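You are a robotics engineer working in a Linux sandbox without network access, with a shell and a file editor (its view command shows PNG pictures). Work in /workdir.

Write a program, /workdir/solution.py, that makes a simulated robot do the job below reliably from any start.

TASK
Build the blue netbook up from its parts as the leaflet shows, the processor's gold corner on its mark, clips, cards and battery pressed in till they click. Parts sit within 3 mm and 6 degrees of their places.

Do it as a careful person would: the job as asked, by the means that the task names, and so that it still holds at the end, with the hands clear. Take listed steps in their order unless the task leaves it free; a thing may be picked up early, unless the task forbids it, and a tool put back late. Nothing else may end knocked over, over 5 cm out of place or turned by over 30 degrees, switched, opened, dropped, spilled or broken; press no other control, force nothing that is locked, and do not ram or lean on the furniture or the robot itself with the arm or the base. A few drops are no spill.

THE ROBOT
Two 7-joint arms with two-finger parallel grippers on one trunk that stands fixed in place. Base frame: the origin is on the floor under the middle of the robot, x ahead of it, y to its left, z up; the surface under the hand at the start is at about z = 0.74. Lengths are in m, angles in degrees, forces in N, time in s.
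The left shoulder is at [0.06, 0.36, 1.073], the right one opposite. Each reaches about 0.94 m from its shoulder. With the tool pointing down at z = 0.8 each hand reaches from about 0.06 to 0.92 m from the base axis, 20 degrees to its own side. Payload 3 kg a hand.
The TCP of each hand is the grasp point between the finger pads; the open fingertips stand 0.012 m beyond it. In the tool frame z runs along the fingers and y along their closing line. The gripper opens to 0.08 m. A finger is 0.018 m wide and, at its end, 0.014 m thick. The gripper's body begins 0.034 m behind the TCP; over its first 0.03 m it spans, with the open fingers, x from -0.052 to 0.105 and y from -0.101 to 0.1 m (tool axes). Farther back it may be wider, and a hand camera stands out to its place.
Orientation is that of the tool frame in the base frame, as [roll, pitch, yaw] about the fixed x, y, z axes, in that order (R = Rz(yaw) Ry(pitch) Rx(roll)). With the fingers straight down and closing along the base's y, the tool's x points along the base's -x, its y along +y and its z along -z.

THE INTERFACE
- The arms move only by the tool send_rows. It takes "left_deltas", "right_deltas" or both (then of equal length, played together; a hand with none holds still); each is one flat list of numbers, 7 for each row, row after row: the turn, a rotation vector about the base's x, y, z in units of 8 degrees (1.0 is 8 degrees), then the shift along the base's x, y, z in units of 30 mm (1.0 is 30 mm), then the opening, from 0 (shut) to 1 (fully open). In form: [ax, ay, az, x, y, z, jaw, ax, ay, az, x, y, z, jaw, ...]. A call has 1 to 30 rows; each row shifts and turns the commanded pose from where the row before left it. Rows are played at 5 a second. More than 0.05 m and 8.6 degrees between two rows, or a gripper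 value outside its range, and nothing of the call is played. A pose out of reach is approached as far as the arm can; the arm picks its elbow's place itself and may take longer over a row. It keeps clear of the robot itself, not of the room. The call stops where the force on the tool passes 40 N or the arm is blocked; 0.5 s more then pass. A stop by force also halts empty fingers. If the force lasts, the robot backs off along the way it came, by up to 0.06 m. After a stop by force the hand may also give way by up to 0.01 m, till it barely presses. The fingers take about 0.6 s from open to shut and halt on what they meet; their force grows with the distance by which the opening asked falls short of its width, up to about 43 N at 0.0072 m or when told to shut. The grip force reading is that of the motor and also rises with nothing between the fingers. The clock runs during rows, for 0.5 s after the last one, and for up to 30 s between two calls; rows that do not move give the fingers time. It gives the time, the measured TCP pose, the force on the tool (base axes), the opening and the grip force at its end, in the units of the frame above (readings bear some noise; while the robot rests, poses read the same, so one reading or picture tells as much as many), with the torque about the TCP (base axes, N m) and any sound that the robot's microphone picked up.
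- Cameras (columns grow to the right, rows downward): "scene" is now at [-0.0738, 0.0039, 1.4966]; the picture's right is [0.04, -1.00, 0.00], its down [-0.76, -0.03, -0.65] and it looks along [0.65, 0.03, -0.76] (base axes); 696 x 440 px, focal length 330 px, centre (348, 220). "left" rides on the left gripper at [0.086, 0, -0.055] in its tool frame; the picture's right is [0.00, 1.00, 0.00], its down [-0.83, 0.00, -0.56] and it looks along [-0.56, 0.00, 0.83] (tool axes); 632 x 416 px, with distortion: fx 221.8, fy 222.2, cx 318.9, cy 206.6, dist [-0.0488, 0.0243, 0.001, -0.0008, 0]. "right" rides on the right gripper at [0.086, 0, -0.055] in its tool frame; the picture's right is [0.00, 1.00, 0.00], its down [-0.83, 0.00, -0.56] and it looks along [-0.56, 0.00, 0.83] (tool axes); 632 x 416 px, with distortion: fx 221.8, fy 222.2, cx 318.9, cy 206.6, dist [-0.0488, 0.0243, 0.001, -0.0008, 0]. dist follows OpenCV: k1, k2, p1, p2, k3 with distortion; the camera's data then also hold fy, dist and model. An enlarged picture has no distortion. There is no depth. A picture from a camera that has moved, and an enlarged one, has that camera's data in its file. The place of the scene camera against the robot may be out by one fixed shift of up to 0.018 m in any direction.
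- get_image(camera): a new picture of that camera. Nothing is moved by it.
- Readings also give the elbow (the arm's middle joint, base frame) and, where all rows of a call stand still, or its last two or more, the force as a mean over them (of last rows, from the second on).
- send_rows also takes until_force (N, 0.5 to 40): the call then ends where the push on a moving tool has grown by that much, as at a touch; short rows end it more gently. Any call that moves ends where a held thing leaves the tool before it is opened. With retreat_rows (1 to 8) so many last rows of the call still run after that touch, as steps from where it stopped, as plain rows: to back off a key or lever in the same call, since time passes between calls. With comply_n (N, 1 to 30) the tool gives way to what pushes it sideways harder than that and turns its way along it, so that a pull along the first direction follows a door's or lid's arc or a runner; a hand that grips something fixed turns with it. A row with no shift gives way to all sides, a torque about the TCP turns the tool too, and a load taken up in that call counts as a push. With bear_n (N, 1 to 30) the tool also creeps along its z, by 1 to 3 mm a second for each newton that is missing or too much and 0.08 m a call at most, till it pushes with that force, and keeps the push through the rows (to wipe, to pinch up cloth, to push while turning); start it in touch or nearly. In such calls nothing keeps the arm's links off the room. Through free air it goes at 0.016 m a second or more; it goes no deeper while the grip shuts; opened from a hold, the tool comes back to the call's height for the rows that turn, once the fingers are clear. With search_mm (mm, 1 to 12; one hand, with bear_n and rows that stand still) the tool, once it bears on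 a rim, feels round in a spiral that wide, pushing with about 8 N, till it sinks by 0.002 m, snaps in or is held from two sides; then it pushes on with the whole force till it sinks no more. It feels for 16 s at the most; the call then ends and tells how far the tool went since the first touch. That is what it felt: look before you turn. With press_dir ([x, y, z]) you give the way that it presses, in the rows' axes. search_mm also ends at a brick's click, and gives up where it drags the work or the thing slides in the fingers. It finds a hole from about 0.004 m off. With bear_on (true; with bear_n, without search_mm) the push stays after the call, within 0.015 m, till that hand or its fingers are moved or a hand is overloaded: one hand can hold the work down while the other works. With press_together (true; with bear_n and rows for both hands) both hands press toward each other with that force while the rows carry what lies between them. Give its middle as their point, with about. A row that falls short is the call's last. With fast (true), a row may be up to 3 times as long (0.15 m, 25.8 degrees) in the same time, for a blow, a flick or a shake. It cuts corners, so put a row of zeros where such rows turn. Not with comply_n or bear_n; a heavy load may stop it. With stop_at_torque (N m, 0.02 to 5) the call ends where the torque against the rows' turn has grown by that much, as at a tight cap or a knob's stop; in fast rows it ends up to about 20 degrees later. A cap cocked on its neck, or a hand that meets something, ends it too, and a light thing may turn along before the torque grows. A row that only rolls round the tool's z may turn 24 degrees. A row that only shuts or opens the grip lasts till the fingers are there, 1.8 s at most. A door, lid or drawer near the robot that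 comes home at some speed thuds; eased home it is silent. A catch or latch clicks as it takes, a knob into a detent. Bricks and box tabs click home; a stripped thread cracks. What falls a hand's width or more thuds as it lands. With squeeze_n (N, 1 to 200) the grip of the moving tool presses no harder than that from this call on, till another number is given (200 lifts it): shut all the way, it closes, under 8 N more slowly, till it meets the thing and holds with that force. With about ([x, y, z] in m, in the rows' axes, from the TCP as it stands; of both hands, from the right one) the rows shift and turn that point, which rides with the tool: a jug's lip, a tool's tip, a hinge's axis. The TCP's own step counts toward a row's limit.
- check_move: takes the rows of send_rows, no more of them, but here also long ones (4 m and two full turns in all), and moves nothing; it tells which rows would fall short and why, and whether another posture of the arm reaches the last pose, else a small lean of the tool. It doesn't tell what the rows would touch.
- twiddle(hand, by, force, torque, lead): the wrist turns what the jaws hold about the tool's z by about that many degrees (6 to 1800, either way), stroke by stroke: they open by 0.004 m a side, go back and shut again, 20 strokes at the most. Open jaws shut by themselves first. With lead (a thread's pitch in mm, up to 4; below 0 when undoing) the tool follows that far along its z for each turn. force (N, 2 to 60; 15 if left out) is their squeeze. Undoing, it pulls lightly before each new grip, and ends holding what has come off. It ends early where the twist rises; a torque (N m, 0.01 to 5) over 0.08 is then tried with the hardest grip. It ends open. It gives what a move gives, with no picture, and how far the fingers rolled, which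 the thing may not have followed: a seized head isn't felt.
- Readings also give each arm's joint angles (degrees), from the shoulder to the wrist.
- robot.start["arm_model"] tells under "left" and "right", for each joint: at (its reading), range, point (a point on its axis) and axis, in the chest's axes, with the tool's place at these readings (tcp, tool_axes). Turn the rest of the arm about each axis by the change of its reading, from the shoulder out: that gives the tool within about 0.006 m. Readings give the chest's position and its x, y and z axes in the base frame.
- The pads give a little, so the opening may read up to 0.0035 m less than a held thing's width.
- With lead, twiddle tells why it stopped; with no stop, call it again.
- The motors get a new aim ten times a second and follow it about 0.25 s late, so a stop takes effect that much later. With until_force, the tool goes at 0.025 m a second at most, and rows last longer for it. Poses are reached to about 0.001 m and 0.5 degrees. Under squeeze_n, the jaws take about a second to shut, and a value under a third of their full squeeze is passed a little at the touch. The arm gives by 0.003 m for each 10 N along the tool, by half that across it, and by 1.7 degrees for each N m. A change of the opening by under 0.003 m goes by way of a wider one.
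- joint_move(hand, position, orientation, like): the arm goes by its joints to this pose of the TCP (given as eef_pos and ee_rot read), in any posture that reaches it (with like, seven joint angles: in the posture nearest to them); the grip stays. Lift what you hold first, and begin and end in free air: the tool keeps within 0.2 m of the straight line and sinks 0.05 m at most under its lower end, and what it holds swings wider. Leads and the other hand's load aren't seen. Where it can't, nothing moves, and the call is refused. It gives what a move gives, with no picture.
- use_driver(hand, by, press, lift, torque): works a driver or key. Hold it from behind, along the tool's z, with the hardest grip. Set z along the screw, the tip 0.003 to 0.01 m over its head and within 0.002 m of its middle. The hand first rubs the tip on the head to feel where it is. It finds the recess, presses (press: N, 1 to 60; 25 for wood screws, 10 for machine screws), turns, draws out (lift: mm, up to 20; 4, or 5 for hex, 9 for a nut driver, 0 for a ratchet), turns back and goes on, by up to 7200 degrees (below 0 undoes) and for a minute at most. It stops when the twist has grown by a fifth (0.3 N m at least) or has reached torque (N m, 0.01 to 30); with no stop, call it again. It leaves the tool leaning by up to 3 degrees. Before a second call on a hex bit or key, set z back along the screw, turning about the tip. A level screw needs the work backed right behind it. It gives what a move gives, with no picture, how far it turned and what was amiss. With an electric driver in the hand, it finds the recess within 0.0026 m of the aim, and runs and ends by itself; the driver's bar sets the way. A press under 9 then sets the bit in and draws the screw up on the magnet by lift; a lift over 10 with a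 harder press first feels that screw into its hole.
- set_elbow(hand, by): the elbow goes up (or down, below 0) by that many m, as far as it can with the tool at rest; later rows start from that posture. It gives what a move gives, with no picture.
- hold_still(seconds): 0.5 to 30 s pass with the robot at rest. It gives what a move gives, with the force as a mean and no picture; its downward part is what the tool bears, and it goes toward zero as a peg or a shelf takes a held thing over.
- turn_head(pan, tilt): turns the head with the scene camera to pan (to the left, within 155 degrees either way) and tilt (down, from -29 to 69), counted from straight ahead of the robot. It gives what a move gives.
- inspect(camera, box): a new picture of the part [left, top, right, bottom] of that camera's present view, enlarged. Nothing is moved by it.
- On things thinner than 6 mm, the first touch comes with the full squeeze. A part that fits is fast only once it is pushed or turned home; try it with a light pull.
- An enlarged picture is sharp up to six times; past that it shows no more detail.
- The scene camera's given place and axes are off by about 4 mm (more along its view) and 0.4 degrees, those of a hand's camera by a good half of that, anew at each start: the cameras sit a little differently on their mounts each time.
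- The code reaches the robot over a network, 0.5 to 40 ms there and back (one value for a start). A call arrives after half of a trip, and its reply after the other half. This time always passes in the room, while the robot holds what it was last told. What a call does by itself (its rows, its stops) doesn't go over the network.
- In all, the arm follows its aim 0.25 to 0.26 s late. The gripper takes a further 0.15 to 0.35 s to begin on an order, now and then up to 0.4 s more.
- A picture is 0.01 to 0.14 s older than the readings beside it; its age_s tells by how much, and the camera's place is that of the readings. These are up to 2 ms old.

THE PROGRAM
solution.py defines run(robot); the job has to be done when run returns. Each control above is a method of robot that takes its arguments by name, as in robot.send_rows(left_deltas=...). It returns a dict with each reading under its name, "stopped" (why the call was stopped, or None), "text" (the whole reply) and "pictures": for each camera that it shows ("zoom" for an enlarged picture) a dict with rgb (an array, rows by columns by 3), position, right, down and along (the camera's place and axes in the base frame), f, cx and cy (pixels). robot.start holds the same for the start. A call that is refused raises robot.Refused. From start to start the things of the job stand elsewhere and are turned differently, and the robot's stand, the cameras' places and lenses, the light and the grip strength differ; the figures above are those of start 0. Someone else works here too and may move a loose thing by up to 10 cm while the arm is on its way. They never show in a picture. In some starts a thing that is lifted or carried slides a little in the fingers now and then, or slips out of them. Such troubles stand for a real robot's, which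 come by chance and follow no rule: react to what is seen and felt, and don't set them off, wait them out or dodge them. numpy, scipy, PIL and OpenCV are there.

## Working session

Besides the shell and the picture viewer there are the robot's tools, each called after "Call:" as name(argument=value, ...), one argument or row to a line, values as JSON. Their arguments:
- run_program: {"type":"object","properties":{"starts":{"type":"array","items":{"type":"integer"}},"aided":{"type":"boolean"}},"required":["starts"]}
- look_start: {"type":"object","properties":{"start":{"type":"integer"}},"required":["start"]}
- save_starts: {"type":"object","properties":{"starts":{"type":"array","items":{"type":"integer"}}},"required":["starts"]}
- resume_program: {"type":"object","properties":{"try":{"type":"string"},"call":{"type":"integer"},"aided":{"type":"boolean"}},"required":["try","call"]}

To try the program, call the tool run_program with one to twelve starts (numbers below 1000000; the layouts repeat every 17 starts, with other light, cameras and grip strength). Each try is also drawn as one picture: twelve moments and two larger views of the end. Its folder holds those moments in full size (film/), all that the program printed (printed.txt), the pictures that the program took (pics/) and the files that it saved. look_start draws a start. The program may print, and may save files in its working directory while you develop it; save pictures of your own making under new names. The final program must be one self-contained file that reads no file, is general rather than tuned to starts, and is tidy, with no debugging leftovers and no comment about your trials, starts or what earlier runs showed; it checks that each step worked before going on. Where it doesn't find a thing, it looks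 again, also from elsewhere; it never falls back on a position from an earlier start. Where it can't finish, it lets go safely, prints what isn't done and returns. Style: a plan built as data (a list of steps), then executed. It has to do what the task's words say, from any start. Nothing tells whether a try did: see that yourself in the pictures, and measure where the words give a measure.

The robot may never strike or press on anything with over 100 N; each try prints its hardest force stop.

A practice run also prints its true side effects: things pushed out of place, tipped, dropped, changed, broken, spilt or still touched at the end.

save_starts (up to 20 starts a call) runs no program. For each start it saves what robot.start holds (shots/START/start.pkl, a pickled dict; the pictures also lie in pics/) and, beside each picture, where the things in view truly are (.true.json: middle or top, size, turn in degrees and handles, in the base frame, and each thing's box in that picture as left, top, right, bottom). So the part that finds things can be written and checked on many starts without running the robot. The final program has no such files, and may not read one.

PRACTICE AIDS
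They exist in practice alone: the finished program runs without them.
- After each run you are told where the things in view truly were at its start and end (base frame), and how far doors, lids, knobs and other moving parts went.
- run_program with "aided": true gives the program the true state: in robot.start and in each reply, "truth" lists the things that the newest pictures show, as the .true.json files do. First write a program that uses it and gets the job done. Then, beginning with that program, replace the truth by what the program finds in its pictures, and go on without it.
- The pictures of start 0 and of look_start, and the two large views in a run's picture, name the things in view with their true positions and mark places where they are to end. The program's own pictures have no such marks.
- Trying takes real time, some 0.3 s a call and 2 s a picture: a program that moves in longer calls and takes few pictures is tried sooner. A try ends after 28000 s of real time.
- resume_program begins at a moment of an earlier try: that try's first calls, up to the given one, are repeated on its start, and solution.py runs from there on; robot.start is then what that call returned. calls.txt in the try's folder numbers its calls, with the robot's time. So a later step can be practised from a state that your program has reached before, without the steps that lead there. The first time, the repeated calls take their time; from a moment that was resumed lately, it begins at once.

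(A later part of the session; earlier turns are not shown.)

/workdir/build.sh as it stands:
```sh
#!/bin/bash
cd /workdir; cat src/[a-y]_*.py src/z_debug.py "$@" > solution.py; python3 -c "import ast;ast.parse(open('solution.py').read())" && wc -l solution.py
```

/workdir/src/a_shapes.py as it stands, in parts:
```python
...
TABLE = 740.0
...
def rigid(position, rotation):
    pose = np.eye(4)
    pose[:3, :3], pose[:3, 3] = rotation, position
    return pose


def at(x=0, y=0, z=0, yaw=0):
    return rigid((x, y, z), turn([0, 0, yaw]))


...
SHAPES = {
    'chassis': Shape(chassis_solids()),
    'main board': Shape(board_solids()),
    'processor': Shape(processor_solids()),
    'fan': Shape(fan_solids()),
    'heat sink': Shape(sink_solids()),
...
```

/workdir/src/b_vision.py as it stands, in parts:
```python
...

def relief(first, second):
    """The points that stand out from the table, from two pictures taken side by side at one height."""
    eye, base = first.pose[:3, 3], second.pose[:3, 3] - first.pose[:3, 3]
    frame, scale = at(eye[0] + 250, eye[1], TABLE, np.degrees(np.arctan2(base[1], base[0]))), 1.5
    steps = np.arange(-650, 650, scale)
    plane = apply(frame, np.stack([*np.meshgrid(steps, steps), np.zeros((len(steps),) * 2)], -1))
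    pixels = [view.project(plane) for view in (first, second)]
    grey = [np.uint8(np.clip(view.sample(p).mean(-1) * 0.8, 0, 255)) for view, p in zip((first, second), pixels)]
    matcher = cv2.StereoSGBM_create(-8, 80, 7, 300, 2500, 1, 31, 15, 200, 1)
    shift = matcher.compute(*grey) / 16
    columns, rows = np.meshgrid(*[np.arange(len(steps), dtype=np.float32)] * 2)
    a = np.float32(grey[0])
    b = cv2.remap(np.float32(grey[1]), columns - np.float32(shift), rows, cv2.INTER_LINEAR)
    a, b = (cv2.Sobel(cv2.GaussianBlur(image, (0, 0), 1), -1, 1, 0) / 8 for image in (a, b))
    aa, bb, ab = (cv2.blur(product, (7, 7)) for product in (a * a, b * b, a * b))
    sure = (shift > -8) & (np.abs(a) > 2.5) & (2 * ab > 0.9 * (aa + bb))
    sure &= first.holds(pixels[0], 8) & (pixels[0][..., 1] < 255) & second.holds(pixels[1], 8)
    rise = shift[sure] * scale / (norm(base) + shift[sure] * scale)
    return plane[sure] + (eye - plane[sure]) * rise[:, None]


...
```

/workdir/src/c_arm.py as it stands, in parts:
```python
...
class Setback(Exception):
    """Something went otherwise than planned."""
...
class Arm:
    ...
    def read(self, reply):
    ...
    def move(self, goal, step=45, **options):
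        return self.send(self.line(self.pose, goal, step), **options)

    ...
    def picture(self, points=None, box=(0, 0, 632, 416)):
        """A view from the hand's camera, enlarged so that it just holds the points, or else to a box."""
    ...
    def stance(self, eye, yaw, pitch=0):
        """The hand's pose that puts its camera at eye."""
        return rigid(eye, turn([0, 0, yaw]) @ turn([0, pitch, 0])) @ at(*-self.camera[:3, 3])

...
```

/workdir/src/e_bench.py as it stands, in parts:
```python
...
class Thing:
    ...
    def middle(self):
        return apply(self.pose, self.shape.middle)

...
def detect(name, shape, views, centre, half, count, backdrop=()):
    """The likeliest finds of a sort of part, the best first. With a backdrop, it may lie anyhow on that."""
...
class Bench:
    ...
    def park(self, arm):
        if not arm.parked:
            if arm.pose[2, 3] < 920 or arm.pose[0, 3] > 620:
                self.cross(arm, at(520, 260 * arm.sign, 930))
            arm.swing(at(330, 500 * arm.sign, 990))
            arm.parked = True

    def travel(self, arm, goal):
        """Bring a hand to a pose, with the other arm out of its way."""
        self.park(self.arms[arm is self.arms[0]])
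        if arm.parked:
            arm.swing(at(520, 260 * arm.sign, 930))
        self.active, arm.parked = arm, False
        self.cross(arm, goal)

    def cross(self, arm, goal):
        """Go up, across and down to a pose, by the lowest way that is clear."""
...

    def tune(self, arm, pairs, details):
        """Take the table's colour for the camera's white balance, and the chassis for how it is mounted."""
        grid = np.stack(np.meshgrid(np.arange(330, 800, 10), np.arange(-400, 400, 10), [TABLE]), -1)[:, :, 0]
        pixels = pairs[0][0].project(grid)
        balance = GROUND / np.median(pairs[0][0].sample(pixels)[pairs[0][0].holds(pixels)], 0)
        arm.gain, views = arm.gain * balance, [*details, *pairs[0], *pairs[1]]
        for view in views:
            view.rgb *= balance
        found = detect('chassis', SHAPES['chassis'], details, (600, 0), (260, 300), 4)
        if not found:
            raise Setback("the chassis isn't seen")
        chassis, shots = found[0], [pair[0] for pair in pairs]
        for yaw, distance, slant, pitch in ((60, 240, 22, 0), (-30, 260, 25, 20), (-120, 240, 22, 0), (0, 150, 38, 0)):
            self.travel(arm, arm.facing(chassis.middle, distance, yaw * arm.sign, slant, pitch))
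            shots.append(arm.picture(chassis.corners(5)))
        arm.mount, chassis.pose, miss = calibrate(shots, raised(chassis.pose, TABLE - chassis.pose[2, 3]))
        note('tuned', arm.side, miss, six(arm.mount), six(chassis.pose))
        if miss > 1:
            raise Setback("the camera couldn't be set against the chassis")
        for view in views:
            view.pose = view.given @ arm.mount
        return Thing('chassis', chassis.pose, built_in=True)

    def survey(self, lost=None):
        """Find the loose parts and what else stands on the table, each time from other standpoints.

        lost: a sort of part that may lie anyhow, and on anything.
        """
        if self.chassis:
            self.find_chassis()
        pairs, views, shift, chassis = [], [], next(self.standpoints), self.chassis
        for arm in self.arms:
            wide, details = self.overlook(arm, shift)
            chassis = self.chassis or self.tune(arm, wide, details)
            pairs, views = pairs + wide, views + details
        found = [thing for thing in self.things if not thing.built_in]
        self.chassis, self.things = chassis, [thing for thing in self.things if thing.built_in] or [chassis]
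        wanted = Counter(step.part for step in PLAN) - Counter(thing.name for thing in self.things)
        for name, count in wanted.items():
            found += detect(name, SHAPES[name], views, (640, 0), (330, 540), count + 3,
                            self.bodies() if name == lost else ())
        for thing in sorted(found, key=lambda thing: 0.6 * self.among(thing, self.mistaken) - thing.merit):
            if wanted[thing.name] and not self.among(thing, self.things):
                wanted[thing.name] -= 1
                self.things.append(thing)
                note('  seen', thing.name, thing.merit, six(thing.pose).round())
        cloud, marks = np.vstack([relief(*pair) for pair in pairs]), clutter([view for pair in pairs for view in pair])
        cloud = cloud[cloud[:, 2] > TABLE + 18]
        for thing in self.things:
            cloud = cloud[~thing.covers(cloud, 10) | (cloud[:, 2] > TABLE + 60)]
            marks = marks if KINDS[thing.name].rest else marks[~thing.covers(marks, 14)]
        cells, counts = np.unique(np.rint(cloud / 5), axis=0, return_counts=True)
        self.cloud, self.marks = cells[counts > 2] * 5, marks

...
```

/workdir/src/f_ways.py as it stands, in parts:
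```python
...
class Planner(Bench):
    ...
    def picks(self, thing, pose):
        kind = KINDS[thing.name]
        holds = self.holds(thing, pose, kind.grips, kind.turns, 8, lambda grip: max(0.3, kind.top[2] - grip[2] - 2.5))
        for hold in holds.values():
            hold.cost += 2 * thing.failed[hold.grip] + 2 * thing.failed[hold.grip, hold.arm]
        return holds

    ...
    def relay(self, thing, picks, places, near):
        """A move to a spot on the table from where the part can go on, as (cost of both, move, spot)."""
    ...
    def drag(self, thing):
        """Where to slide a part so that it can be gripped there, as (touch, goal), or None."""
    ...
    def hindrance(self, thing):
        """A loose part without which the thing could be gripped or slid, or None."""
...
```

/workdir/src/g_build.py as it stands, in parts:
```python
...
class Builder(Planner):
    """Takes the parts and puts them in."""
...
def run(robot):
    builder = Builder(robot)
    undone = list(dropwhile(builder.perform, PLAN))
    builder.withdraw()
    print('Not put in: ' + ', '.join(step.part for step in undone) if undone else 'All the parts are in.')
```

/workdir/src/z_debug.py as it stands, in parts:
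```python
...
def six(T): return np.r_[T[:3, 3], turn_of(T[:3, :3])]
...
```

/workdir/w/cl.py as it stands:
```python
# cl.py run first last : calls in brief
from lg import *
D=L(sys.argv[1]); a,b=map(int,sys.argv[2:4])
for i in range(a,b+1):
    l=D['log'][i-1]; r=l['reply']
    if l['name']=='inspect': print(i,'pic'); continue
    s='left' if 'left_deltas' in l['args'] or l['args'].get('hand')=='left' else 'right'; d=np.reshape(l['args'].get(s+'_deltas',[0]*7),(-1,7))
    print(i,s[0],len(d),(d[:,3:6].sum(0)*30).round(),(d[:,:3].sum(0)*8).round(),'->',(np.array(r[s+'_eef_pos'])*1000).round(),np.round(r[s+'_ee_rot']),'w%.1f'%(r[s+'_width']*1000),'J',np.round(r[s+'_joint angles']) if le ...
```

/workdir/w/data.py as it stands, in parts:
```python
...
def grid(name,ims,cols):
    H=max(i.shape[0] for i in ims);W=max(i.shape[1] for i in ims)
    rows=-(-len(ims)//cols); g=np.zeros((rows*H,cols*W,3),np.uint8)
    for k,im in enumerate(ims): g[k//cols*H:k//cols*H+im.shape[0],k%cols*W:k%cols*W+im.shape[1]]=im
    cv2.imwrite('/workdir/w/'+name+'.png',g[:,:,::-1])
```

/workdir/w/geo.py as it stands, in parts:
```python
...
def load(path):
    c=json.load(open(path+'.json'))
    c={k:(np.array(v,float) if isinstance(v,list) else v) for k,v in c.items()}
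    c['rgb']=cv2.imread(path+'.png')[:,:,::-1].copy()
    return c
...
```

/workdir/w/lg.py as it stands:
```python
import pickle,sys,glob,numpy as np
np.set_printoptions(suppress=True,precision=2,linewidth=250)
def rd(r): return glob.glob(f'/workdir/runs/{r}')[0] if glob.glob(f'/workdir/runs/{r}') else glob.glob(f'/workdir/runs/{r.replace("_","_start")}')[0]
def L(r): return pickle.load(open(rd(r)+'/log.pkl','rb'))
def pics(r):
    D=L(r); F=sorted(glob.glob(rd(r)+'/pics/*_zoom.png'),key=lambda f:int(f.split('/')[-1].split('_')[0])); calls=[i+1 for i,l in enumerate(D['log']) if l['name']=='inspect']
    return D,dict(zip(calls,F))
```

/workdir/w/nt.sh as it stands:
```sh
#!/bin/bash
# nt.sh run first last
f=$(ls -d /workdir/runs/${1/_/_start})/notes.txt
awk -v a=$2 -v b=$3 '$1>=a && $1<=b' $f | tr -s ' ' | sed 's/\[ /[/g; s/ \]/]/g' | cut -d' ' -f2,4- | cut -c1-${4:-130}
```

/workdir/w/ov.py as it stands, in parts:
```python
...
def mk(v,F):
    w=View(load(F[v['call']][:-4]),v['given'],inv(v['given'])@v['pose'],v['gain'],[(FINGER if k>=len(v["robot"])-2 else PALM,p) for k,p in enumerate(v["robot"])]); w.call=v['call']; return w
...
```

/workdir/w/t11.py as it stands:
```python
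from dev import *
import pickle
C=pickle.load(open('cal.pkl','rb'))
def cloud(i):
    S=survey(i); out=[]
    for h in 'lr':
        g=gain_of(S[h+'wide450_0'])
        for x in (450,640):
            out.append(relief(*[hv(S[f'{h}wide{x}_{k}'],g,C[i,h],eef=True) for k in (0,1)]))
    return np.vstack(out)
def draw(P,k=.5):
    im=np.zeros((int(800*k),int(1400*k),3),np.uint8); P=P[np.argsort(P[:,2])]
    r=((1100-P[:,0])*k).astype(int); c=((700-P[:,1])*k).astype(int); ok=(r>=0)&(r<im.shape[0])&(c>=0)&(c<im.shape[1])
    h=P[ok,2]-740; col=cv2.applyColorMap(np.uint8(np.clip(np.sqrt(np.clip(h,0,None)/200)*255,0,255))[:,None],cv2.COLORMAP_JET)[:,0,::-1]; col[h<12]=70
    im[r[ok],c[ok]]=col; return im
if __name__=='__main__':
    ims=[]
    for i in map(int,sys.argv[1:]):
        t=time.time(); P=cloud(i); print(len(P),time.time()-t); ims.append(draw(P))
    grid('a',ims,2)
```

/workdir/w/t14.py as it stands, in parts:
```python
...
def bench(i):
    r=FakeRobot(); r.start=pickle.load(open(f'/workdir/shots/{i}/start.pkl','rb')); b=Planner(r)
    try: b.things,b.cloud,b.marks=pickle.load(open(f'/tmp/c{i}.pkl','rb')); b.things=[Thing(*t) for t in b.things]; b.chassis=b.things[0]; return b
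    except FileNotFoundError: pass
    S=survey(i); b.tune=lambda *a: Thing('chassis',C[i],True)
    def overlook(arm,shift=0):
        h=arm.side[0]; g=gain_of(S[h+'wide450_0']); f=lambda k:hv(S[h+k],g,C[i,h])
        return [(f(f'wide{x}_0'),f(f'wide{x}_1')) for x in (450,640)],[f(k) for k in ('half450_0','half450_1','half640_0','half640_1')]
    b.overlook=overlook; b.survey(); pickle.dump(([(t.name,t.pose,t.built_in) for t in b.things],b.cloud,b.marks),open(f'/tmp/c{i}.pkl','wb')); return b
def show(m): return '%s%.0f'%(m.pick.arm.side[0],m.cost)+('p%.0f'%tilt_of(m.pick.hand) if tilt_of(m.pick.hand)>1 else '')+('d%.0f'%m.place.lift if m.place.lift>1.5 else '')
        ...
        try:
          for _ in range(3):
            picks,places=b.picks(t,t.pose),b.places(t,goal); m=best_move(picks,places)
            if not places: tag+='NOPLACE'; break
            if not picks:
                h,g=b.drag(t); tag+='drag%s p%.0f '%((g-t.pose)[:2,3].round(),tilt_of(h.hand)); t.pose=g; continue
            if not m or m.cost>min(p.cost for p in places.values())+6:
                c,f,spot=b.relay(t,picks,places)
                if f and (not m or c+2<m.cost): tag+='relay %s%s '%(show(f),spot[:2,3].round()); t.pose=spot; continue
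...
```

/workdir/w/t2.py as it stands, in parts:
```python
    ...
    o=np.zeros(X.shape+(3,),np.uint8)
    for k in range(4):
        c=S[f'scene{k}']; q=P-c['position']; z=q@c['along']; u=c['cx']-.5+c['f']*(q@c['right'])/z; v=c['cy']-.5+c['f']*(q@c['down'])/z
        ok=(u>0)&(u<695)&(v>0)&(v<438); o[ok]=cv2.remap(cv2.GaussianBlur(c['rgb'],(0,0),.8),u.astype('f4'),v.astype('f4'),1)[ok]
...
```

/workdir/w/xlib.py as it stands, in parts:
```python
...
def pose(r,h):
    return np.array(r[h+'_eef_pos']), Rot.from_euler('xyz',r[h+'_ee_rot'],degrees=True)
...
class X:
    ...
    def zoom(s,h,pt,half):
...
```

```bash
cd /workdir/w; export OMP_NUM_THREADS=1; cat > t17.py <<'E'
from ov import *
def views_at(D,F,calls):
    vs={v['call']:v for f in D['fits'] for v in f['views']}
    return [mk(vs[c],F) for c in calls]
def others_at(D,call):
    f=[f for f in D['fits'] if f['call']<=call and len(f['others'])>3][-1]; return [(SHAPES[n],p) for n,p in f['others']]+([(SHAPES[f['name']],f['pose'])] if f['name']=='chassis' else [])
if __name__=='__main__':
    D,F=pics('012_14')
    for name,calls,centre in (('heat sink',[187,189],(530,-10)),):
        views=views_at(D,F,calls); t=time.time()
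        for f in detect(name,SHAPES[name],views,centre,(135,135),3,others_at(D,calls[0])): print(name,'%.2f'%f.merit,six(f.pose).round())
        print(time.time()-t)
    print([ (f['call'],[v['call'] for v in f['views']],six(f['pose']).round(),round(f['share'],2)) for f in D['fits'] if f['name']=='memory module' and 630<f['call']<700 and f['share']>.5])
E
python3 t17.py | cut -c1-1500
python3 - <<'E'
s=open('t14.py').read()
s=s.replace("pickle.dump(([(t.name,t.pose,t.built_in) for t","pickle.dump(([(t.name,t.pose,t.built_in,t.merit) for t")
s=s.replace("h,g=b.drag(t); tag","""d=b.drag(t)
                if not d:
                    o=b.hindrance(t)
                    if not o: raise Setback()
                    p=b.picks(o,o.pose); c,f,spot=b.relay(o,p,p,np.array([400,o.middle[1]/2])); tag+='clear %s %s '%(o.name,spot is not None and spot[:2,3].round()); o.pose=spot; continue
                h,g=d; tag""").replace("b.relay(t,picks,places)","b.relay(t,picks,places,(t.middle+b.chassis.middle)/2)").replace("range(3):\n            picks","range(4):\n            picks")
open('t14.py','w').write(s)
E
mkdir -p /tmp/oldc; mv /tmp/c*.pkl /tmp/oldc; (python3 t14.py 0 1 2 3 4 5 6 7 > /tmp/a.txt 2>&1 &) ; time python3 t14.py 8 9 10 11 12 13 14 15 16 > /tmp/b.txt 2>&1; cat /tmp/a.txt /tmp/b.txt
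```

```text
heat sink 1.62 [578.  33. 758.  10.   8. 124.]
heat sink 1.58 [578.  33. 758.  10.   8. 124.]
heat sink 1.55 [578.  33. 757.  10.   7. 124.]
19.70874333381653
[(637, [633, 636], array([ 563., -117.,  757.,    1.,    1.,   91.]), np.float64(0.94)), (647, [645, 647], array([ 502., -344.,  750.,    1.,   -1.,  -88.]), np.float64(0.88)), (650, [645, 647, 650], array([ 501., -344.,  750.,    1.,   -1.,  -89.]), np.float64(0.86)), (650, [650], array([ 501., -343.,  751.,    0.,    0.,  -89.]), np.float64(0.79)), (664, [660, 663], array([ 531., -169.,  740.,    4.,   -1., -180.]), np.float64(0.61)), (694, [686, 672], array([ 564., -115.,  751.,   -0.,   -0.,   91.]), np.float64(0.57)), (694, [679], array([865., 522., 751.,   0.,   0.,  77.]), np.float64(0.51)), (698, [696, 698], array([ 527., -195.,  743.,    9.,    1.,    1.]), np.float64(0.53))]
Still running in the background as job /tmp/bash_jobs.1000/8fe2adacdf44 (pid 4898).
```

```bash
sleep 120; cat /tmp/a.txt /tmp/b.txt; cd /workdir; tail -qn2 runs/012_start*/printed.txt | grep real
```

```text
0 sto l6d6|USB relay r6p22[630. -60.] l3d2|spe r2p8|bat drag[-35.  20.] p0 l1p8 12s
1 cli r3p8|mem r4p15|wir r3p15|sto l6d6|USB r3d2|spe r3p8|bat l1p8 2s
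2 fan NODRAG[904. 335.]|cli r1p8|sto r6d6|clo r3p8|USB relay r0[ 490. -100.] l2d2|spe r2p8|spe r2p8|bat l1p8 13s
3 cli r3p8|mem r1p8|sto r6d6|USB relay r2[ 510. -160.] l3d2|bat l2p8 6s
4 cli r3p8|sto l6d6|clo l3p8|USB relay r4p15[470. -60.] l3d2|spe r2p8|bat l1p8 7s
5 mai l1p8|sto r6d6|USB relay r1[ 570. -100.] l2d2|spe r2p8|bat l1p8 10s
6 sto l6d6|USB relay r1[ 690. -160.] r2d2|bat drag[-30.  52.] p0 l1p8 6s
8 fan clear battery [388. 264.] drag[-100.    0.] p37 l3p8|mem l2p8|wir r3p15|sto r6d6|clo r2p8|USB r4p15|spe r3p8|spea MISSING|bat l1p8 14s
9 sto l6d6|USB r3d2|bat l2p8 2s
10 mai r7p22|sto r6d6|USB r3d2|bat drag[-80.   0.] p15 l1p8 13s
11 cli r1p8|wir l2p8|sto l6d6|clo l3p8|USB relay r2[470. -80.] l3d2|spe r7p15d2|bat l4p15 7s
12 mai r3p15|sto l6d6|USB r3d2|spe r5p15|bat l1p8 4s
13 mai r4p15|mem r3p15|wir r2p8|sto r6d6|USB relay r2[ 530. -200.] l3d2|spe r2p8|bat l1p8 11s
14 cli drag[ 0. 40.] p30 r0|sto r7d6|USB r3d2|bat l3p8 6s
real 1730 cpu 240 calls 661
real 1860 cpu 272 calls 663
real 3107 cpu 661 calls 1021
real 2412 cpu 920 calls 552
real 1681 cpu 257 calls 587
real 2066 cpu 267 calls 773
```

```bash
cd /workdir/w; export OMP_NUM_THREADS=1; sleep 60; cat /tmp/a.txt /tmp/b.txt | grep -E "^(7|15|16) "; python3 - <<'E'
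from t14 import *
import cProfile,pstats,os
os.remove('/tmp/c9.pkl')
cProfile.run('bench(9)','/tmp/prof'); pstats.Stats('/tmp/prof').sort_stats('cumtime').print_stats(22)
E
```

```text
7 mai l1p8|sto r6d6|USB r3d2|spea MISSING|bat l2p8 3s
15 mai l1p8|cli r1p8|sto r6d6|USB r6p22|spe r4p8d2|bat l1p8 2s
Mon Dec 21 23:35:39 2026    /tmp/prof

         6221043 function calls (6215456 primitive calls) in 89.782 seconds

   Ordered by: cumulative time
   List reduced from 465 to 22 due to restriction <22>

   ncalls  tottime  percall  cumtime  percall filename:lineno(function)
        1    0.000    0.000   89.781   89.781 {built-in method builtins.exec}
        1    0.001    0.001   89.781   89.781 <string>:1(<module>)
        1    0.005    0.005   89.781   89.781 /workdir/w/t14.py:7(bench)
        1    0.049    0.049   89.375   89.375 /workdir/src/e_bench.py:198(survey)
       12    0.033    0.003   86.161    7.180 /workdir/src/e_bench.py:58(detect)
       51    0.008    0.000   50.932    0.999 /workdir/src/e_bench.py:50(recognise)
      123    0.042    0.000   50.908    0.414 /workdir/src/b_vision.py:99(fit)
       12   26.265    2.189   35.139    2.928 /workdir/src/b_vision.py:152(candidates)
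      369    0.723    0.002   24.646    0.067 {built-in method scipy.optimize._minpack._lmder}
    38388    2.348    0.000   21.506    0.001 /workdir/src/b_vision.py:110(residuals)
      123    3.404    0.028   13.360    0.109 /workdir/src/b_vision.py:83(search)
```

```bash
cd /workdir; cat /tmp/b.txt | tail -1; cat > w/only4.py <<'E'
_perform = Builder.perform
Builder.perform = lambda self, step: step.part in ('main board', 'processor', 'fan') and _perform(self, step)
E
./build.sh w/only4.py
```

```text
16 cli r1p8|sto l6d6|USB  MISSING|spe r4p8d2|bat l2p8 3s
1479 solution.py
```

Call:
run_program(
  starts=[2,8],
)

```text
start 2: the program ran to its end; ended at 508 s after 314 calls; force stops 0; side effects: none; picture: runs/014_start2/film.png
truly, at the start (base frame, m): blue netbook chassis middle [0.631, 0.058, 0.753], turned -91.0 degrees; green main board middle [0.795, 0.306, 0.758], turned -90.0 degrees; netbook processor middle [0.658, -0.138, 0.753], turned -87.0 degrees; blower fan middle [0.904, 0.335, 0.745], turned -74.0 degrees; blower fan middle [0.725, 0.275, 0.745], turned -84.0 degrees; copper heat sink middle [0.588, 0.31, 0.746], turned 31.0 degrees; purple usb board middle [0.664, -0.254, 0.755], turned -87.0 degrees; yellow clock cell middle [0.661, -0.196, 0.753], turned -87.0 degrees; grey netbook speaker middle [0.792, -0.195, 0.745], turned -79.0 degrees; grey netbook speaker middle [0.803, -0.108, 0.745], turned -20.0 degrees; red retaining clip middle [0.563, -0.311, 0.743], turned -100.0 degrees; blue memory module middle [0.545, -0.155, 0.753], turned -87.0 degrees; blue memory module middle [0.549, -0.249, 0.753], turned -87.0 degrees; black storage card middle [0.601, -0.149, 0.753], turned -87.0 degrees; red wireless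 card middle [0.606, -0.239, 0.753], turned -87.0 degrees; slim netbook battery middle [0.817, 0.295, 0.745], turned -90.0 degrees
truly, at the end (base frame, m): blue netbook chassis middle [0.631, 0.058, 0.753], turned -91.0 degrees; green main board middle [0.621, 0.058, 0.758], turned -91.0 degrees; netbook processor middle [0.621, 0.058, 0.757], turned -91.0 degrees; blower fan middle [0.677, 0.018, 0.755], turned -90.0 degrees; blower fan middle [0.679, 0.097, 0.755], turned -92.0 degrees; copper heat sink middle [0.588, 0.31, 0.746], turned 31.0 degrees; purple usb board middle [0.664, -0.254, 0.755], turned -87.0 degrees; yellow clock cell middle [0.661, -0.196, 0.753], turned -87.0 degrees; grey netbook speaker middle [0.792, -0.195, 0.745], turned -79.0 degrees; grey netbook speaker middle [0.803, -0.108, 0.745], turned -20.0 degrees; red retaining clip middle [0.563, -0.311, 0.743], turned -100.0 degrees; blue memory module middle [0.545, -0.155, 0.753], turned -87.0 degrees; blue memory module middle [0.549, -0.249, 0.753], turned -87.0 degrees; black storage card middle [0.601, -0.149, 0.753], turned -87.0 degrees; red wireless card middle [0.606, -0.239, 0.753], turned -87.0 degrees; slim netbook battery middle [0.431, 0.178, 0.745], turned -91.0 degrees
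Not put in: heat sink, clip, clip, memory module, memory module, wireless card, storage card, clock cell, USB board, speaker, speaker, battery
real 864 cpu 296 calls 314

start 8: the program ran to its end; ended at 358 s after 232 calls; force stops 11, the hardest at 48 N; side effects: none; picture: runs/014_start8/film.png
truly, at the start (base frame, m): blue netbook chassis middle [0.553, 0.11, 0.753], turned -96.0 degrees; green main board middle [0.748, 0.116, 0.758], turned 78.0 degrees; netbook processor middle [0.687, -0.118, 0.753], turned -86.0 degrees; blower fan middle [0.857, 0.384, 0.745], turned 21.0 degrees; blower fan middle [0.666, 0.346, 0.745], turned -95.0 degrees; copper heat sink middle [0.498, 0.376, 0.749], turned -93.0 degrees; purple usb board middle [0.695, -0.234, 0.755], turned -86.0 degrees; yellow clock cell middle [0.691, -0.176, 0.753], turned -86.0 degrees; grey netbook speaker middle [0.822, -0.192, 0.745], turned -73.0 degrees; grey netbook speaker middle [0.749, -0.005, 0.745], turned 174.0 degrees; red retaining clip middle [0.689, -0.065, 0.743], turned 172.0 degrees; red retaining clip middle [0.382, -0.054, 0.743], turned -162.0 degrees; blue memory module middle [0.574, -0.138, 0.753], turned -86.0 degrees; blue memory module middle [0.581, -0.232, 0.753], turned -86.0 degrees; black storage card middle [0.631, -0.131, 0.753], turned -86.0 degrees; red wireless card middle [0.637, -0.22, 0.753], turned -86.0 degrees
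truly, at the end (base frame, m): blue netbook chassis middle [0.553, 0.111, 0.753], turned -96.0 degrees; green main board middle [0.543, 0.112, 0.758], turned -96.0 degrees; netbook processor middle [0.543, 0.113, 0.757], turned -96.0 degrees; blower fan middle [0.857, 0.384, 0.745], turned 21.0 degrees; blower fan middle [0.604, 0.145, 0.755], turned -97.0 degrees; copper heat sink middle [0.498, 0.376, 0.749], turned -93.0 degrees; purple usb board middle [0.695, -0.234, 0.755], turned -86.0 degrees; yellow clock cell middle [0.691, -0.176, 0.753], turned -86.0 degrees; grey netbook speaker middle [0.822, -0.192, 0.745], turned -73.0 degrees; grey netbook speaker middle [0.749, -0.005, 0.745], turned 174.0 degrees; red retaining clip middle [0.689, -0.065, 0.743], turned 172.0 degrees; red retaining clip middle [0.382, -0.054, 0.743], turned -162.0 degrees; blue memory module middle [0.574, -0.138, 0.753], turned -86.0 degrees; blue memory module middle [0.581, -0.232, 0.753], turned -86.0 degrees; black storage card middle [0.631, -0.131, 0.753], turned -86.0 degrees; red wireless card middle [0.637, -0.22, 0.753], turned -86.0 degrees
fan: the hand was stopped on its way
fan: the hand was stopped on its way
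fan: the hand was stopped on its way
fan: the hand doesn't get there
fan: the hand doesn't get there
fan: the hand was stopped on its way
fan: the hand doesn't get there
fan: the hand was stopped on its way
fan: the hand doesn't get there
fan: the hand doesn't get there
fan: the hand doesn't get there
Not put in: fan, heat sink, clip, clip, memory module, memory module, wireless card, storage card, clock cell, USB board, speaker, speaker, battery
real 554 cpu 144 calls 232
```

```bash
cd /workdir/w; ./nt.sh 014_8 150 240 | grep -v "follow" | head -30; python3 - <<'E'
from lg import *
D=L('014_8')
print([i+1 for i,l in enumerate(D['log']) if l['reply'].get('stopped') and 'changed by as' not in l['reply']['stopped']])
E
./nt.sh 014_2 160 320 | grep -v "follow\|seen"
```

```text
153 three [666.12 345.87 0.11 0.15 -0.08 -95.5]
153 close 0.84 [0.07 0.1 -0.01] 0.00
157 grip False -0.70 [-1.17 -0.36 -0.1 -0.2 -0.1 -0.09] [-0.2 -0.4 0.4]
164 in hand 0.81 [-0.07 -0.1 0.21 0.14 -0.18 0.08]
168 in hand 0.76 [-0.11 -0.12 0.23 0.15 -0.21 0.06]
169 lower 0 [-0.42 0.52 0.12 -0.05 0.18 0.25] [-0.8 -0.5 -0.2] 0
179 examine fan left 0.92 [603.79 145.1 10.12 0.11 -0.15 -96.86] 0.17
179 seat fan [0.68 -0.05 0.09 0.17 -0.02 -0.94] True
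179 STEP fan (40, 46.9, 10)
183 SETBACK the hand was stopped on its way
189 examine fan left 0.69 [856.65 384.79 0.07 -0.15 -0.12 20.95] 0.19
195 examine battery left 0.85 [753.64 406.23 0.02 0.28 -0.37 -84.36] 0.43
195 relay battery left 2.50 (0, 0, 5, 0, 42) 15.00 [387.5 -115.67 740. -0. -0. -150.]
199 three [753.72 406.23 0.04 0.28 -0.46 -84.37]
199 close 0.87 [0.11 0.04 0.02] 0.00
203 grip False -0.30 [-0.15 0.39 0.35 0.14 -0.2 0.24] [0.5 0.7 1.3]
212 SETBACK the hand was stopped on its way
216 SETBACK the hand was stopped on its way
218 SETBACK the hand doesn't get there
220 SETBACK the hand doesn't get there
221 SETBACK the hand was stopped on its way
223 SETBACK the hand doesn't get there
224 SETBACK the hand was stopped on its way
226 SETBACK the hand doesn't get there
228 SETBACK the hand doesn't get there
230 SETBACK the hand doesn't get there
[183, 212, 216, 218, 220, 221, 223, 224, 226, 228, 230]
160 grip False -0.90 [0.28 1.93 0.5 -0. -0.2 -0.12] [-0.4 0.1 0.7]
167 in hand 0.80 [0.01 0.02 0.15 0.01 -0.02 0.13]
171 in hand 0.73 [-0.03 0.01 0.22 0.03 -0.11 0.13]
173 lower 0 [-0.54 -0.15 6.69 -0.06 -0.19 0.1] [-0.6 -0.5 0.] 0
174 lower 0 [-0.47 0.36 0.49 -0.06 -0.19 0.1] [-1.2 -0.1 -0.6] 0
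184 examine fan left 0.88 [679.71 99.4 9.73 0.41 -0.23 -91.14] 0.42
184 seat fan [0.24 -0.19 -0.3 0.39 0.12 0.04] True
184 STEP fan (40, 46.9, 10)
190 seek chassis 1.38 [632. 60. 740. 0. 0. -91.]
234 examine fan left 0.88 [903.84 334.95 -0.08 0.06 0.12 -73.78] 0.12
240 examine battery left 0.84 [811.9 295.45 -0.29 0.26 -0.38 -89.92] 0.42
240 relay battery left 1.12 (-25, 0, 5, 0, 42) 0.00 [425. 180. 740. -0. -0. -90.]
244 three [812. 295.34 -0.33 0.41 -0.28 -89.94]
244 close 0.70 [0.76 0.04 -0.03] -0.00
248 grip False -0.30 [-0.8 1.29 -0.8 0.1 -0.1 0.07] [0.2 -0.3 -0.8]
262 examine fan left 0.90 [904.14 334.91 -0.57 0.22 -0.36 -73.9] 0.39
262 drag left 30.00 [-80. 0. 0.]
268 touch [-67.87 1.19 -39.06 -0.04 0.11 -0.2] [-0.2 0.2 -0.1] 0
270 slid [2.22 -0.17 2.07 -0.04 0.21 -0.2] [0. 0.7 3.9] 0
278 examine fan left 0.85 [824.49 334.74 -0.17 -0.29 -0.16 -74.21] 0.31
278 move left 2.59 (0, -4.2, 5, 90, 52) 0.00 0 1.00
282 three [824.5 334.7 -0.28 0.05 -0.3 -74.22]
282 close 0.80 [0. -0.3 0.03] 0.00
288 grip False -1.20 [-0.69 0.07 0.1 -0.2 0.1 -0.21] [-0.3 -0.2 0.4]
295 in hand 0.77 [-0.07 0.02 -0.1 0.09 -0.12 0.15]
299 in hand 0.70 [-0.1 0.04 -0.06 0.09 -0.2 0.12]
301 lower 0.90 [0.31 -0.35 2.04 -0.01 0. 0.24] [0.2 -0.8 1.4] 0
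302 lower 0.90 [-0.64 -0.09 0.53 -0.1 -0.2 0.14] [2.2 0.9 2.5] 0
312 examine fan left 0.86 [677.59 17.75 9.64 0.35 -0.48 -90.24] 0.54
312 seat fan [-0.61 0.1 -0.37 0.53 -0.08 0.89] True
```

```bash
cd /workdir/w; python3 cl.py 014_8 180 186 J; python3 cl.py 014_8 204 221 J; python3 - <<'E'
from lg import *
D=L('014_8')
for c in (183,212,216,218): r=D['log'][c-1]['reply']; print(c,r['stopped'],r['left_contact_force'],r['left_moment'],r['left_elbow'],r['right_eef_pos'],r['right_elbow'])
E
```

```text
180 l 8 [233. 248. -24.] [ 0.  0. 59.] -> [842. 386. 836.] [180.   0. 178.] w55.1 J [ 2. 62. -7. 57.  7. 62. -7.]   
181 r 1 [0 0 0] [0 0 0] -> [ 330. -500. 1002.] [ 180.    0. -180.] w31.9 J [-27. -41.  -1. 166.  -0.  54. -27.]   
182 pic
183 l 10 [12. 14. -2.] [ -0.   0. -70.] -> [852. 401. 846.] [175.   2. 130.] w55.1 J [ -2.  59.  -0.  61.  -1.  55. -52.] stopped in row 9 (left hand): the force on the tool passed its limit a  
184 l 5 [-14.  -5.  19.] [-22. -19.  19.] -> [835. 396. 864.] [-179.   30.  150.] w55.1 J [-16.  47.  15.  89.  20.  23. -54.]   
185 r 1 [0 0 0] [0 0 0] -> [ 330. -500. 1002.] [ 180.    0. -180.] w31.9 J [-27. -41.  -1. 166.  -0.  54. -27.]   
186 pic
204 l 3 [ 0.  0. 15.] [0. 0. 0.] -> [753. 408. 774.] [180. -15.  96.] w41.7 J [ -4.  50.   3.  88. -24.  46. -69.]   
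205 l 4 [ 0.  0. 80.] [0. 0. 0.] -> [753. 409. 854.] [180. -15.  96.] w41.7 J [ -5.  42.   4.  90. -23.  52. -71.]   
206 l 22 [-364. -523.    0.] [ -1.  -2. -66.] -> [ 390. -115.  855.] [-180.  -15.   30.] w41.7 J [ 31.  27.  27. 119. -41.  43. -62.]   
207 l 5 [ -0.   0. -82.] [-0.  0. -0.] -> [ 390. -116.  773.] [180. -15.  30.] w41.7 J [ 35.  38.  22. 116. -50.  38. -55.]   
208 l 18 [  0.   0. -18.] [0. 0. 0.] -> [ 390. -115.  760.] [180. -15.  30.] w41.7 J [ 36.  39.  21. 115. -51.  37. -54.] stopped in row 15 (left hand): the force on the tool changed by as muc  
209 l 1 [0. 0. 0.] [0. 0. 0.] -> [ 390. -115.  760.] [180. -15.  30.] w45.5 J [ 36.  39.  21. 115. -51.  37. -54.]   
210 l 5 [ 0.  0. 35.] [0. 0. 0.] -> [ 390. -115.  795.] [180. -15.  30.] w45.5 J [ 34.  35.  23. 117. -48.  39. -57.]   
211 l 1 [0. 0. 2.] [0. 0. 0.] -> [ 390. -115.  797.] [180. -15.  30.] w45.5 J [ 34.  34.  23. 117. -48.  39. -57.]   
212 l 16 [463. 522.  68.] [-48.  21.  63.] -> [851. 400. 870.] [178.  30.  98.] w45.5 J [-28.  66.  36.  57.  -3.  61. -92.] stopped in row 16 (left hand): the force on the tool passed its limit   
213 l 1 [ 3.  7. -5.] [-1.  2.  1.] -> [853. 402. 869.] [177.  29.  98.] w45.5 J [-28.  66.  36.  57.  -4.  61. -92.]   
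214 r 1 [0 0 0] [0 0 0] -> [ 330. -500. 1003.] [ 180.    0. -180.] w31.9 J [-27. -41.  -1. 166.  -0.  54. -27.]   
215 pic
216 l 7 [-14.  -7.  -5.] [-1.  1. 44.] -> [854. 409. 874.] [176.  28. 106.] w45.5 J [-29.  62.  35.  64.  -3.  53. -85.] stopped in row 3 (left hand): the force on the tool passed its limit a  
217 l 2 [ -0.  -2. -10.] [-2.  3. -8.] -> [861. 413. 879.] [176.  29.  98.] w45.5 J [-28.  67.  36.  54.  -3.  61. -91.]   
218 l 1 [ -7.  -6. -14.] [-1.  4. -1.] -> [867. 415. 885.] [175.  29.  98.] w45.5 J [-27.  67.  35.  52.  -3.  62. -92.] stopped in row 1 (left hand): the force on the tool passed its limit a  
219 l 1 [-13.  -8. -20.] [-2.  4. -1.] -> [859. 413. 882.] [176.  29.  98.] w45.5 J [-28.  66.  35.  55.  -3.  61. -92.]   
220 l 1 [ -6.  -6. -17.] [-2.  4. -0.] -> [867. 416. 888.] [174.  29.  97.] w45.5 J [-27.  66.  35.  53.  -3.  61. -92.] stopped in row 1 (left hand): the force on the tool passed its limit a  
221 l 1 [-13.  -8. -23.] [-2.  5. -1.] -> [864. 413. 885.] [173.  29.  97.] w45.5 J [-28.  65.  35.  57.  -3.  58. -93.] stopped in row 1 (left hand): the force on the tool passed its limit a  
183 stopped in row 9 (left hand): the force on the tool passed its limit at 48 N (the readings are from after the stop); the commanded pose is now the measured one [-4.8, 1.6, 3.5] [0.1, -0.5, 0.29] [0.3725, 0.3728, 1.1639] [0.3302, -0.5, 1.0025] [-0.072, -0.2967, 1.3675]
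212 stopped in row 16 (left hand): the force on the tool passed its limit at 40 N (the readings are from after the stop); the commanded pose is now the measured one [-3.1, -0.5, 2.8] [0.18, -0.35, 0.11] [0.3608, 0.468, 1.1368] [0.3305, -0.5001, 1.0025] [-0.072, -0.2967, 1.3675]
216 stopped in row 3 (left hand): the force on the tool passed its limit at 40 N (the readings are from after the stop); the commanded pose is now the measured one [-8.9, 0.0, 11.8] [0.73, -1.3, 0.42] [0.3537, 0.4708, 1.1588] [0.3297, -0.5004, 1.0027] [-0.072, -0.2967, 1.3675]
218 stopped in row 1 (left hand): the force on the tool passed its limit at 47 N (the readings are from after the stop); the commanded pose is now the measured one [-3.6, -1.8, 6.6] [0.28, -0.53, -0.12] [0.3645, 0.4623, 1.1347] [0.33, -0.5007, 1.0019] [-0.072, -0.2967, 1.3675]
```

View /workdir/runs/014_start8/film.png

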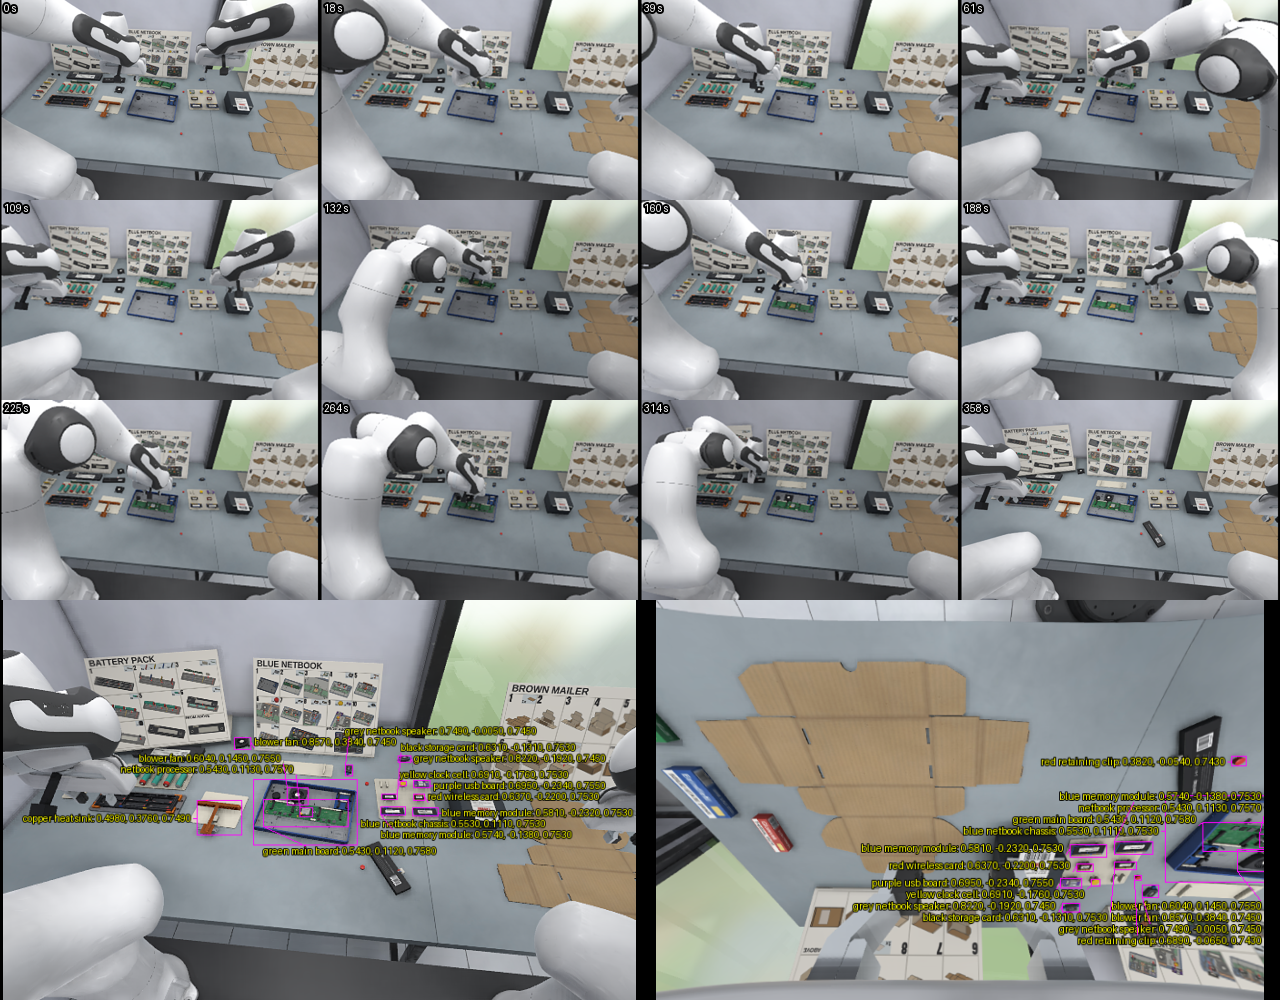

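```bash
cd /workdir; cat > w/ed.py <<'E'
def sub(f,a,b,n=1):
    p='/workdir/src/'+f; s=open(p).read(); assert s.count(a)==n,(f,a,s.count(a)); open(p,'w').write(s.replace(a,b))
def between(f,a,b,new):
    p='/workdir/src/'+f; s=open(p).read(); i=s.index(a); j=s.index(b,i) if b else len(s); open(p,'w').write(s[:i]+new+s[j:])
E
cd w; python3 - <<'E'
from ed import *
sub('b_vision.py','''def relief(first, second):
    """The points that stand out from the table, from two pictures taken side by side at one height."""
    eye, base = first.pose[:3, 3], second.pose[:3, 3] - first.pose[:3, 3]
    frame, scale = at(eye[0] + 250, eye[1], TABLE, np.degrees(np.arctan2(base[1], base[0]))), 1.5
''','''def relief(first, second, origin, normal):
    """The points that stand out from a plane, from two pictures taken side by side along it."""
    eye, base = first.pose[:3, 3], second.pose[:3, 3] - first.pose[:3, 3]
    across = np.cross(normal, base) / norm(base)
    frame, scale = rigid(origin, np.c_[np.cross(across, normal), across, normal]), 1.5
''')
sub('e_bench.py','''    def tune(self, arm''','''    def skyline(self, arm):
        """The upper parts of the tall things at the back of one side of the table."""
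        self.travel(arm, arm.stance((540, 280 * arm.sign, 1100), 0, -45))
        first = arm.picture()
        arm.move(at(0, -50 * arm.sign) @ arm.pose)
        points = relief(first, arm.picture(), (1150, 280 * arm.sign, 900), (-1, 0, 0))
        return points[points[:, 2] > TABLE + 70]

    def tune(self, arm''')
sub('e_bench.py','''        pairs, views, shift, chassis = [], [], next(self.standpoints), self.chassis
''','''        pairs, views, cloud, shift, chassis = [], [], [], next(self.standpoints), self.chassis
''')
sub('e_bench.py','''            pairs, views = pairs + wide, views + details
''','''            cloud += [self.skyline(arm), *(relief(a, b, (*a.pose[:2, 3] + [250, 0], TABLE), (0, 0, 1)) for a, b in wide)]
            pairs, views = pairs + wide, views + details
''')
sub('e_bench.py','np.vstack([relief(*pair) for pair in pairs]), clutter','np.vstack(cloud), clutter')
E
cd ..; cat > w/sky.py <<'E'
def _run(robot):
    b = Builder(robot); out = []
    for arm in b.arms:
        b.park(b.arms[arm is b.arms[0]]); out.append(b.skyline(arm))
    pickle.dump(out, open('sky.pkl', 'wb'))
E
./build.sh w/sky.py
```

```text
1492 solution.py
```

Call:
run_program(
  starts=[8],
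)

```text
start 8: the program ran to its end; ended at 19 s after 16 calls; force stops 0; side effects: none; picture: runs/015_start8/film.png
truly, at the start (base frame, m): blue netbook chassis middle [0.553, 0.11, 0.753], turned -96.0 degrees; green main board middle [0.748, 0.116, 0.758], turned 78.0 degrees; netbook processor middle [0.687, -0.118, 0.753], turned -86.0 degrees; blower fan middle [0.857, 0.384, 0.745], turned 21.0 degrees; blower fan middle [0.666, 0.346, 0.745], turned -95.0 degrees; copper heat sink middle [0.498, 0.376, 0.749], turned -93.0 degrees; purple usb board middle [0.695, -0.234, 0.755], turned -86.0 degrees; yellow clock cell middle [0.691, -0.176, 0.753], turned -86.0 degrees; grey netbook speaker middle [0.822, -0.192, 0.745], turned -73.0 degrees; grey netbook speaker middle [0.749, -0.005, 0.745], turned 174.0 degrees; red retaining clip middle [0.689, -0.065, 0.743], turned 172.0 degrees; red retaining clip middle [0.382, -0.054, 0.743], turned -162.0 degrees; blue memory module middle [0.574, -0.138, 0.753], turned -86.0 degrees; blue memory module middle [0.581, -0.232, 0.753], turned -86.0 degrees; black storage card middle [0.631, -0.131, 0.753], turned -86.0 degrees; red wireless card middle [0.637, -0.22, 0.753], turned -86.0 degrees
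truly, at the end (base frame, m): blue netbook chassis middle [0.553, 0.11, 0.753], turned -96.0 degrees; green main board middle [0.748, 0.116, 0.758], turned 78.0 degrees; netbook processor middle [0.687, -0.118, 0.753], turned -86.0 degrees; blower fan middle [0.857, 0.384, 0.745], turned 21.0 degrees; blower fan middle [0.666, 0.346, 0.745], turned -95.0 degrees; copper heat sink middle [0.498, 0.376, 0.749], turned -93.0 degrees; purple usb board middle [0.695, -0.234, 0.755], turned -86.0 degrees; yellow clock cell middle [0.691, -0.176, 0.753], turned -86.0 degrees; grey netbook speaker middle [0.822, -0.192, 0.745], turned -73.0 degrees; grey netbook speaker middle [0.749, -0.005, 0.745], turned 174.0 degrees; red retaining clip middle [0.689, -0.065, 0.743], turned 172.0 degrees; red retaining clip middle [0.382, -0.054, 0.743], turned -162.0 degrees; blue memory module middle [0.574, -0.138, 0.753], turned -86.0 degrees; blue memory module middle [0.581, -0.232, 0.753], turned -86.0 degrees; black storage card middle [0.631, -0.131, 0.753], turned -86.0 degrees; red wireless card middle [0.637, -0.22, 0.753], turned -86.0 degrees
real 22 cpu 2 calls 16
```

```bash
cd /workdir/w; python3 - <<'E'
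from t14 import *
b=bench(8); S=pickle.load(open('../runs/015_start8/sky.pkl','rb')); print([len(s) for s in S])
P=np.vstack(S); cells,counts=np.unique(np.rint(P/5),axis=0,return_counts=True); P=cells[counts>2]*5; print(len(P),len(b.cloud))
top=np.zeros((416,632,3),np.uint8); side=top.copy()
for Q,col in ((P,(255,200,0)),(b.cloud,(0,200,255))):
    for p in Q:
        cv2.circle(top,(int(316-p[1]*.35),int((1300-p[0])*.45)),0,col,-1)
        if abs(p[1]-100)<220: cv2.circle(side,(int((p[0]-600)),int(1140-p[2])),0,col,-1)
F=sorted(glob.glob('../runs/015_start8/pics/*zoom.png'))
grid('a',[load(F[0][:-4])['rgb'],load(F[2][:-4])['rgb'],top,side],2)
E
```

```text
[52866, 32520]
5900 4253
```

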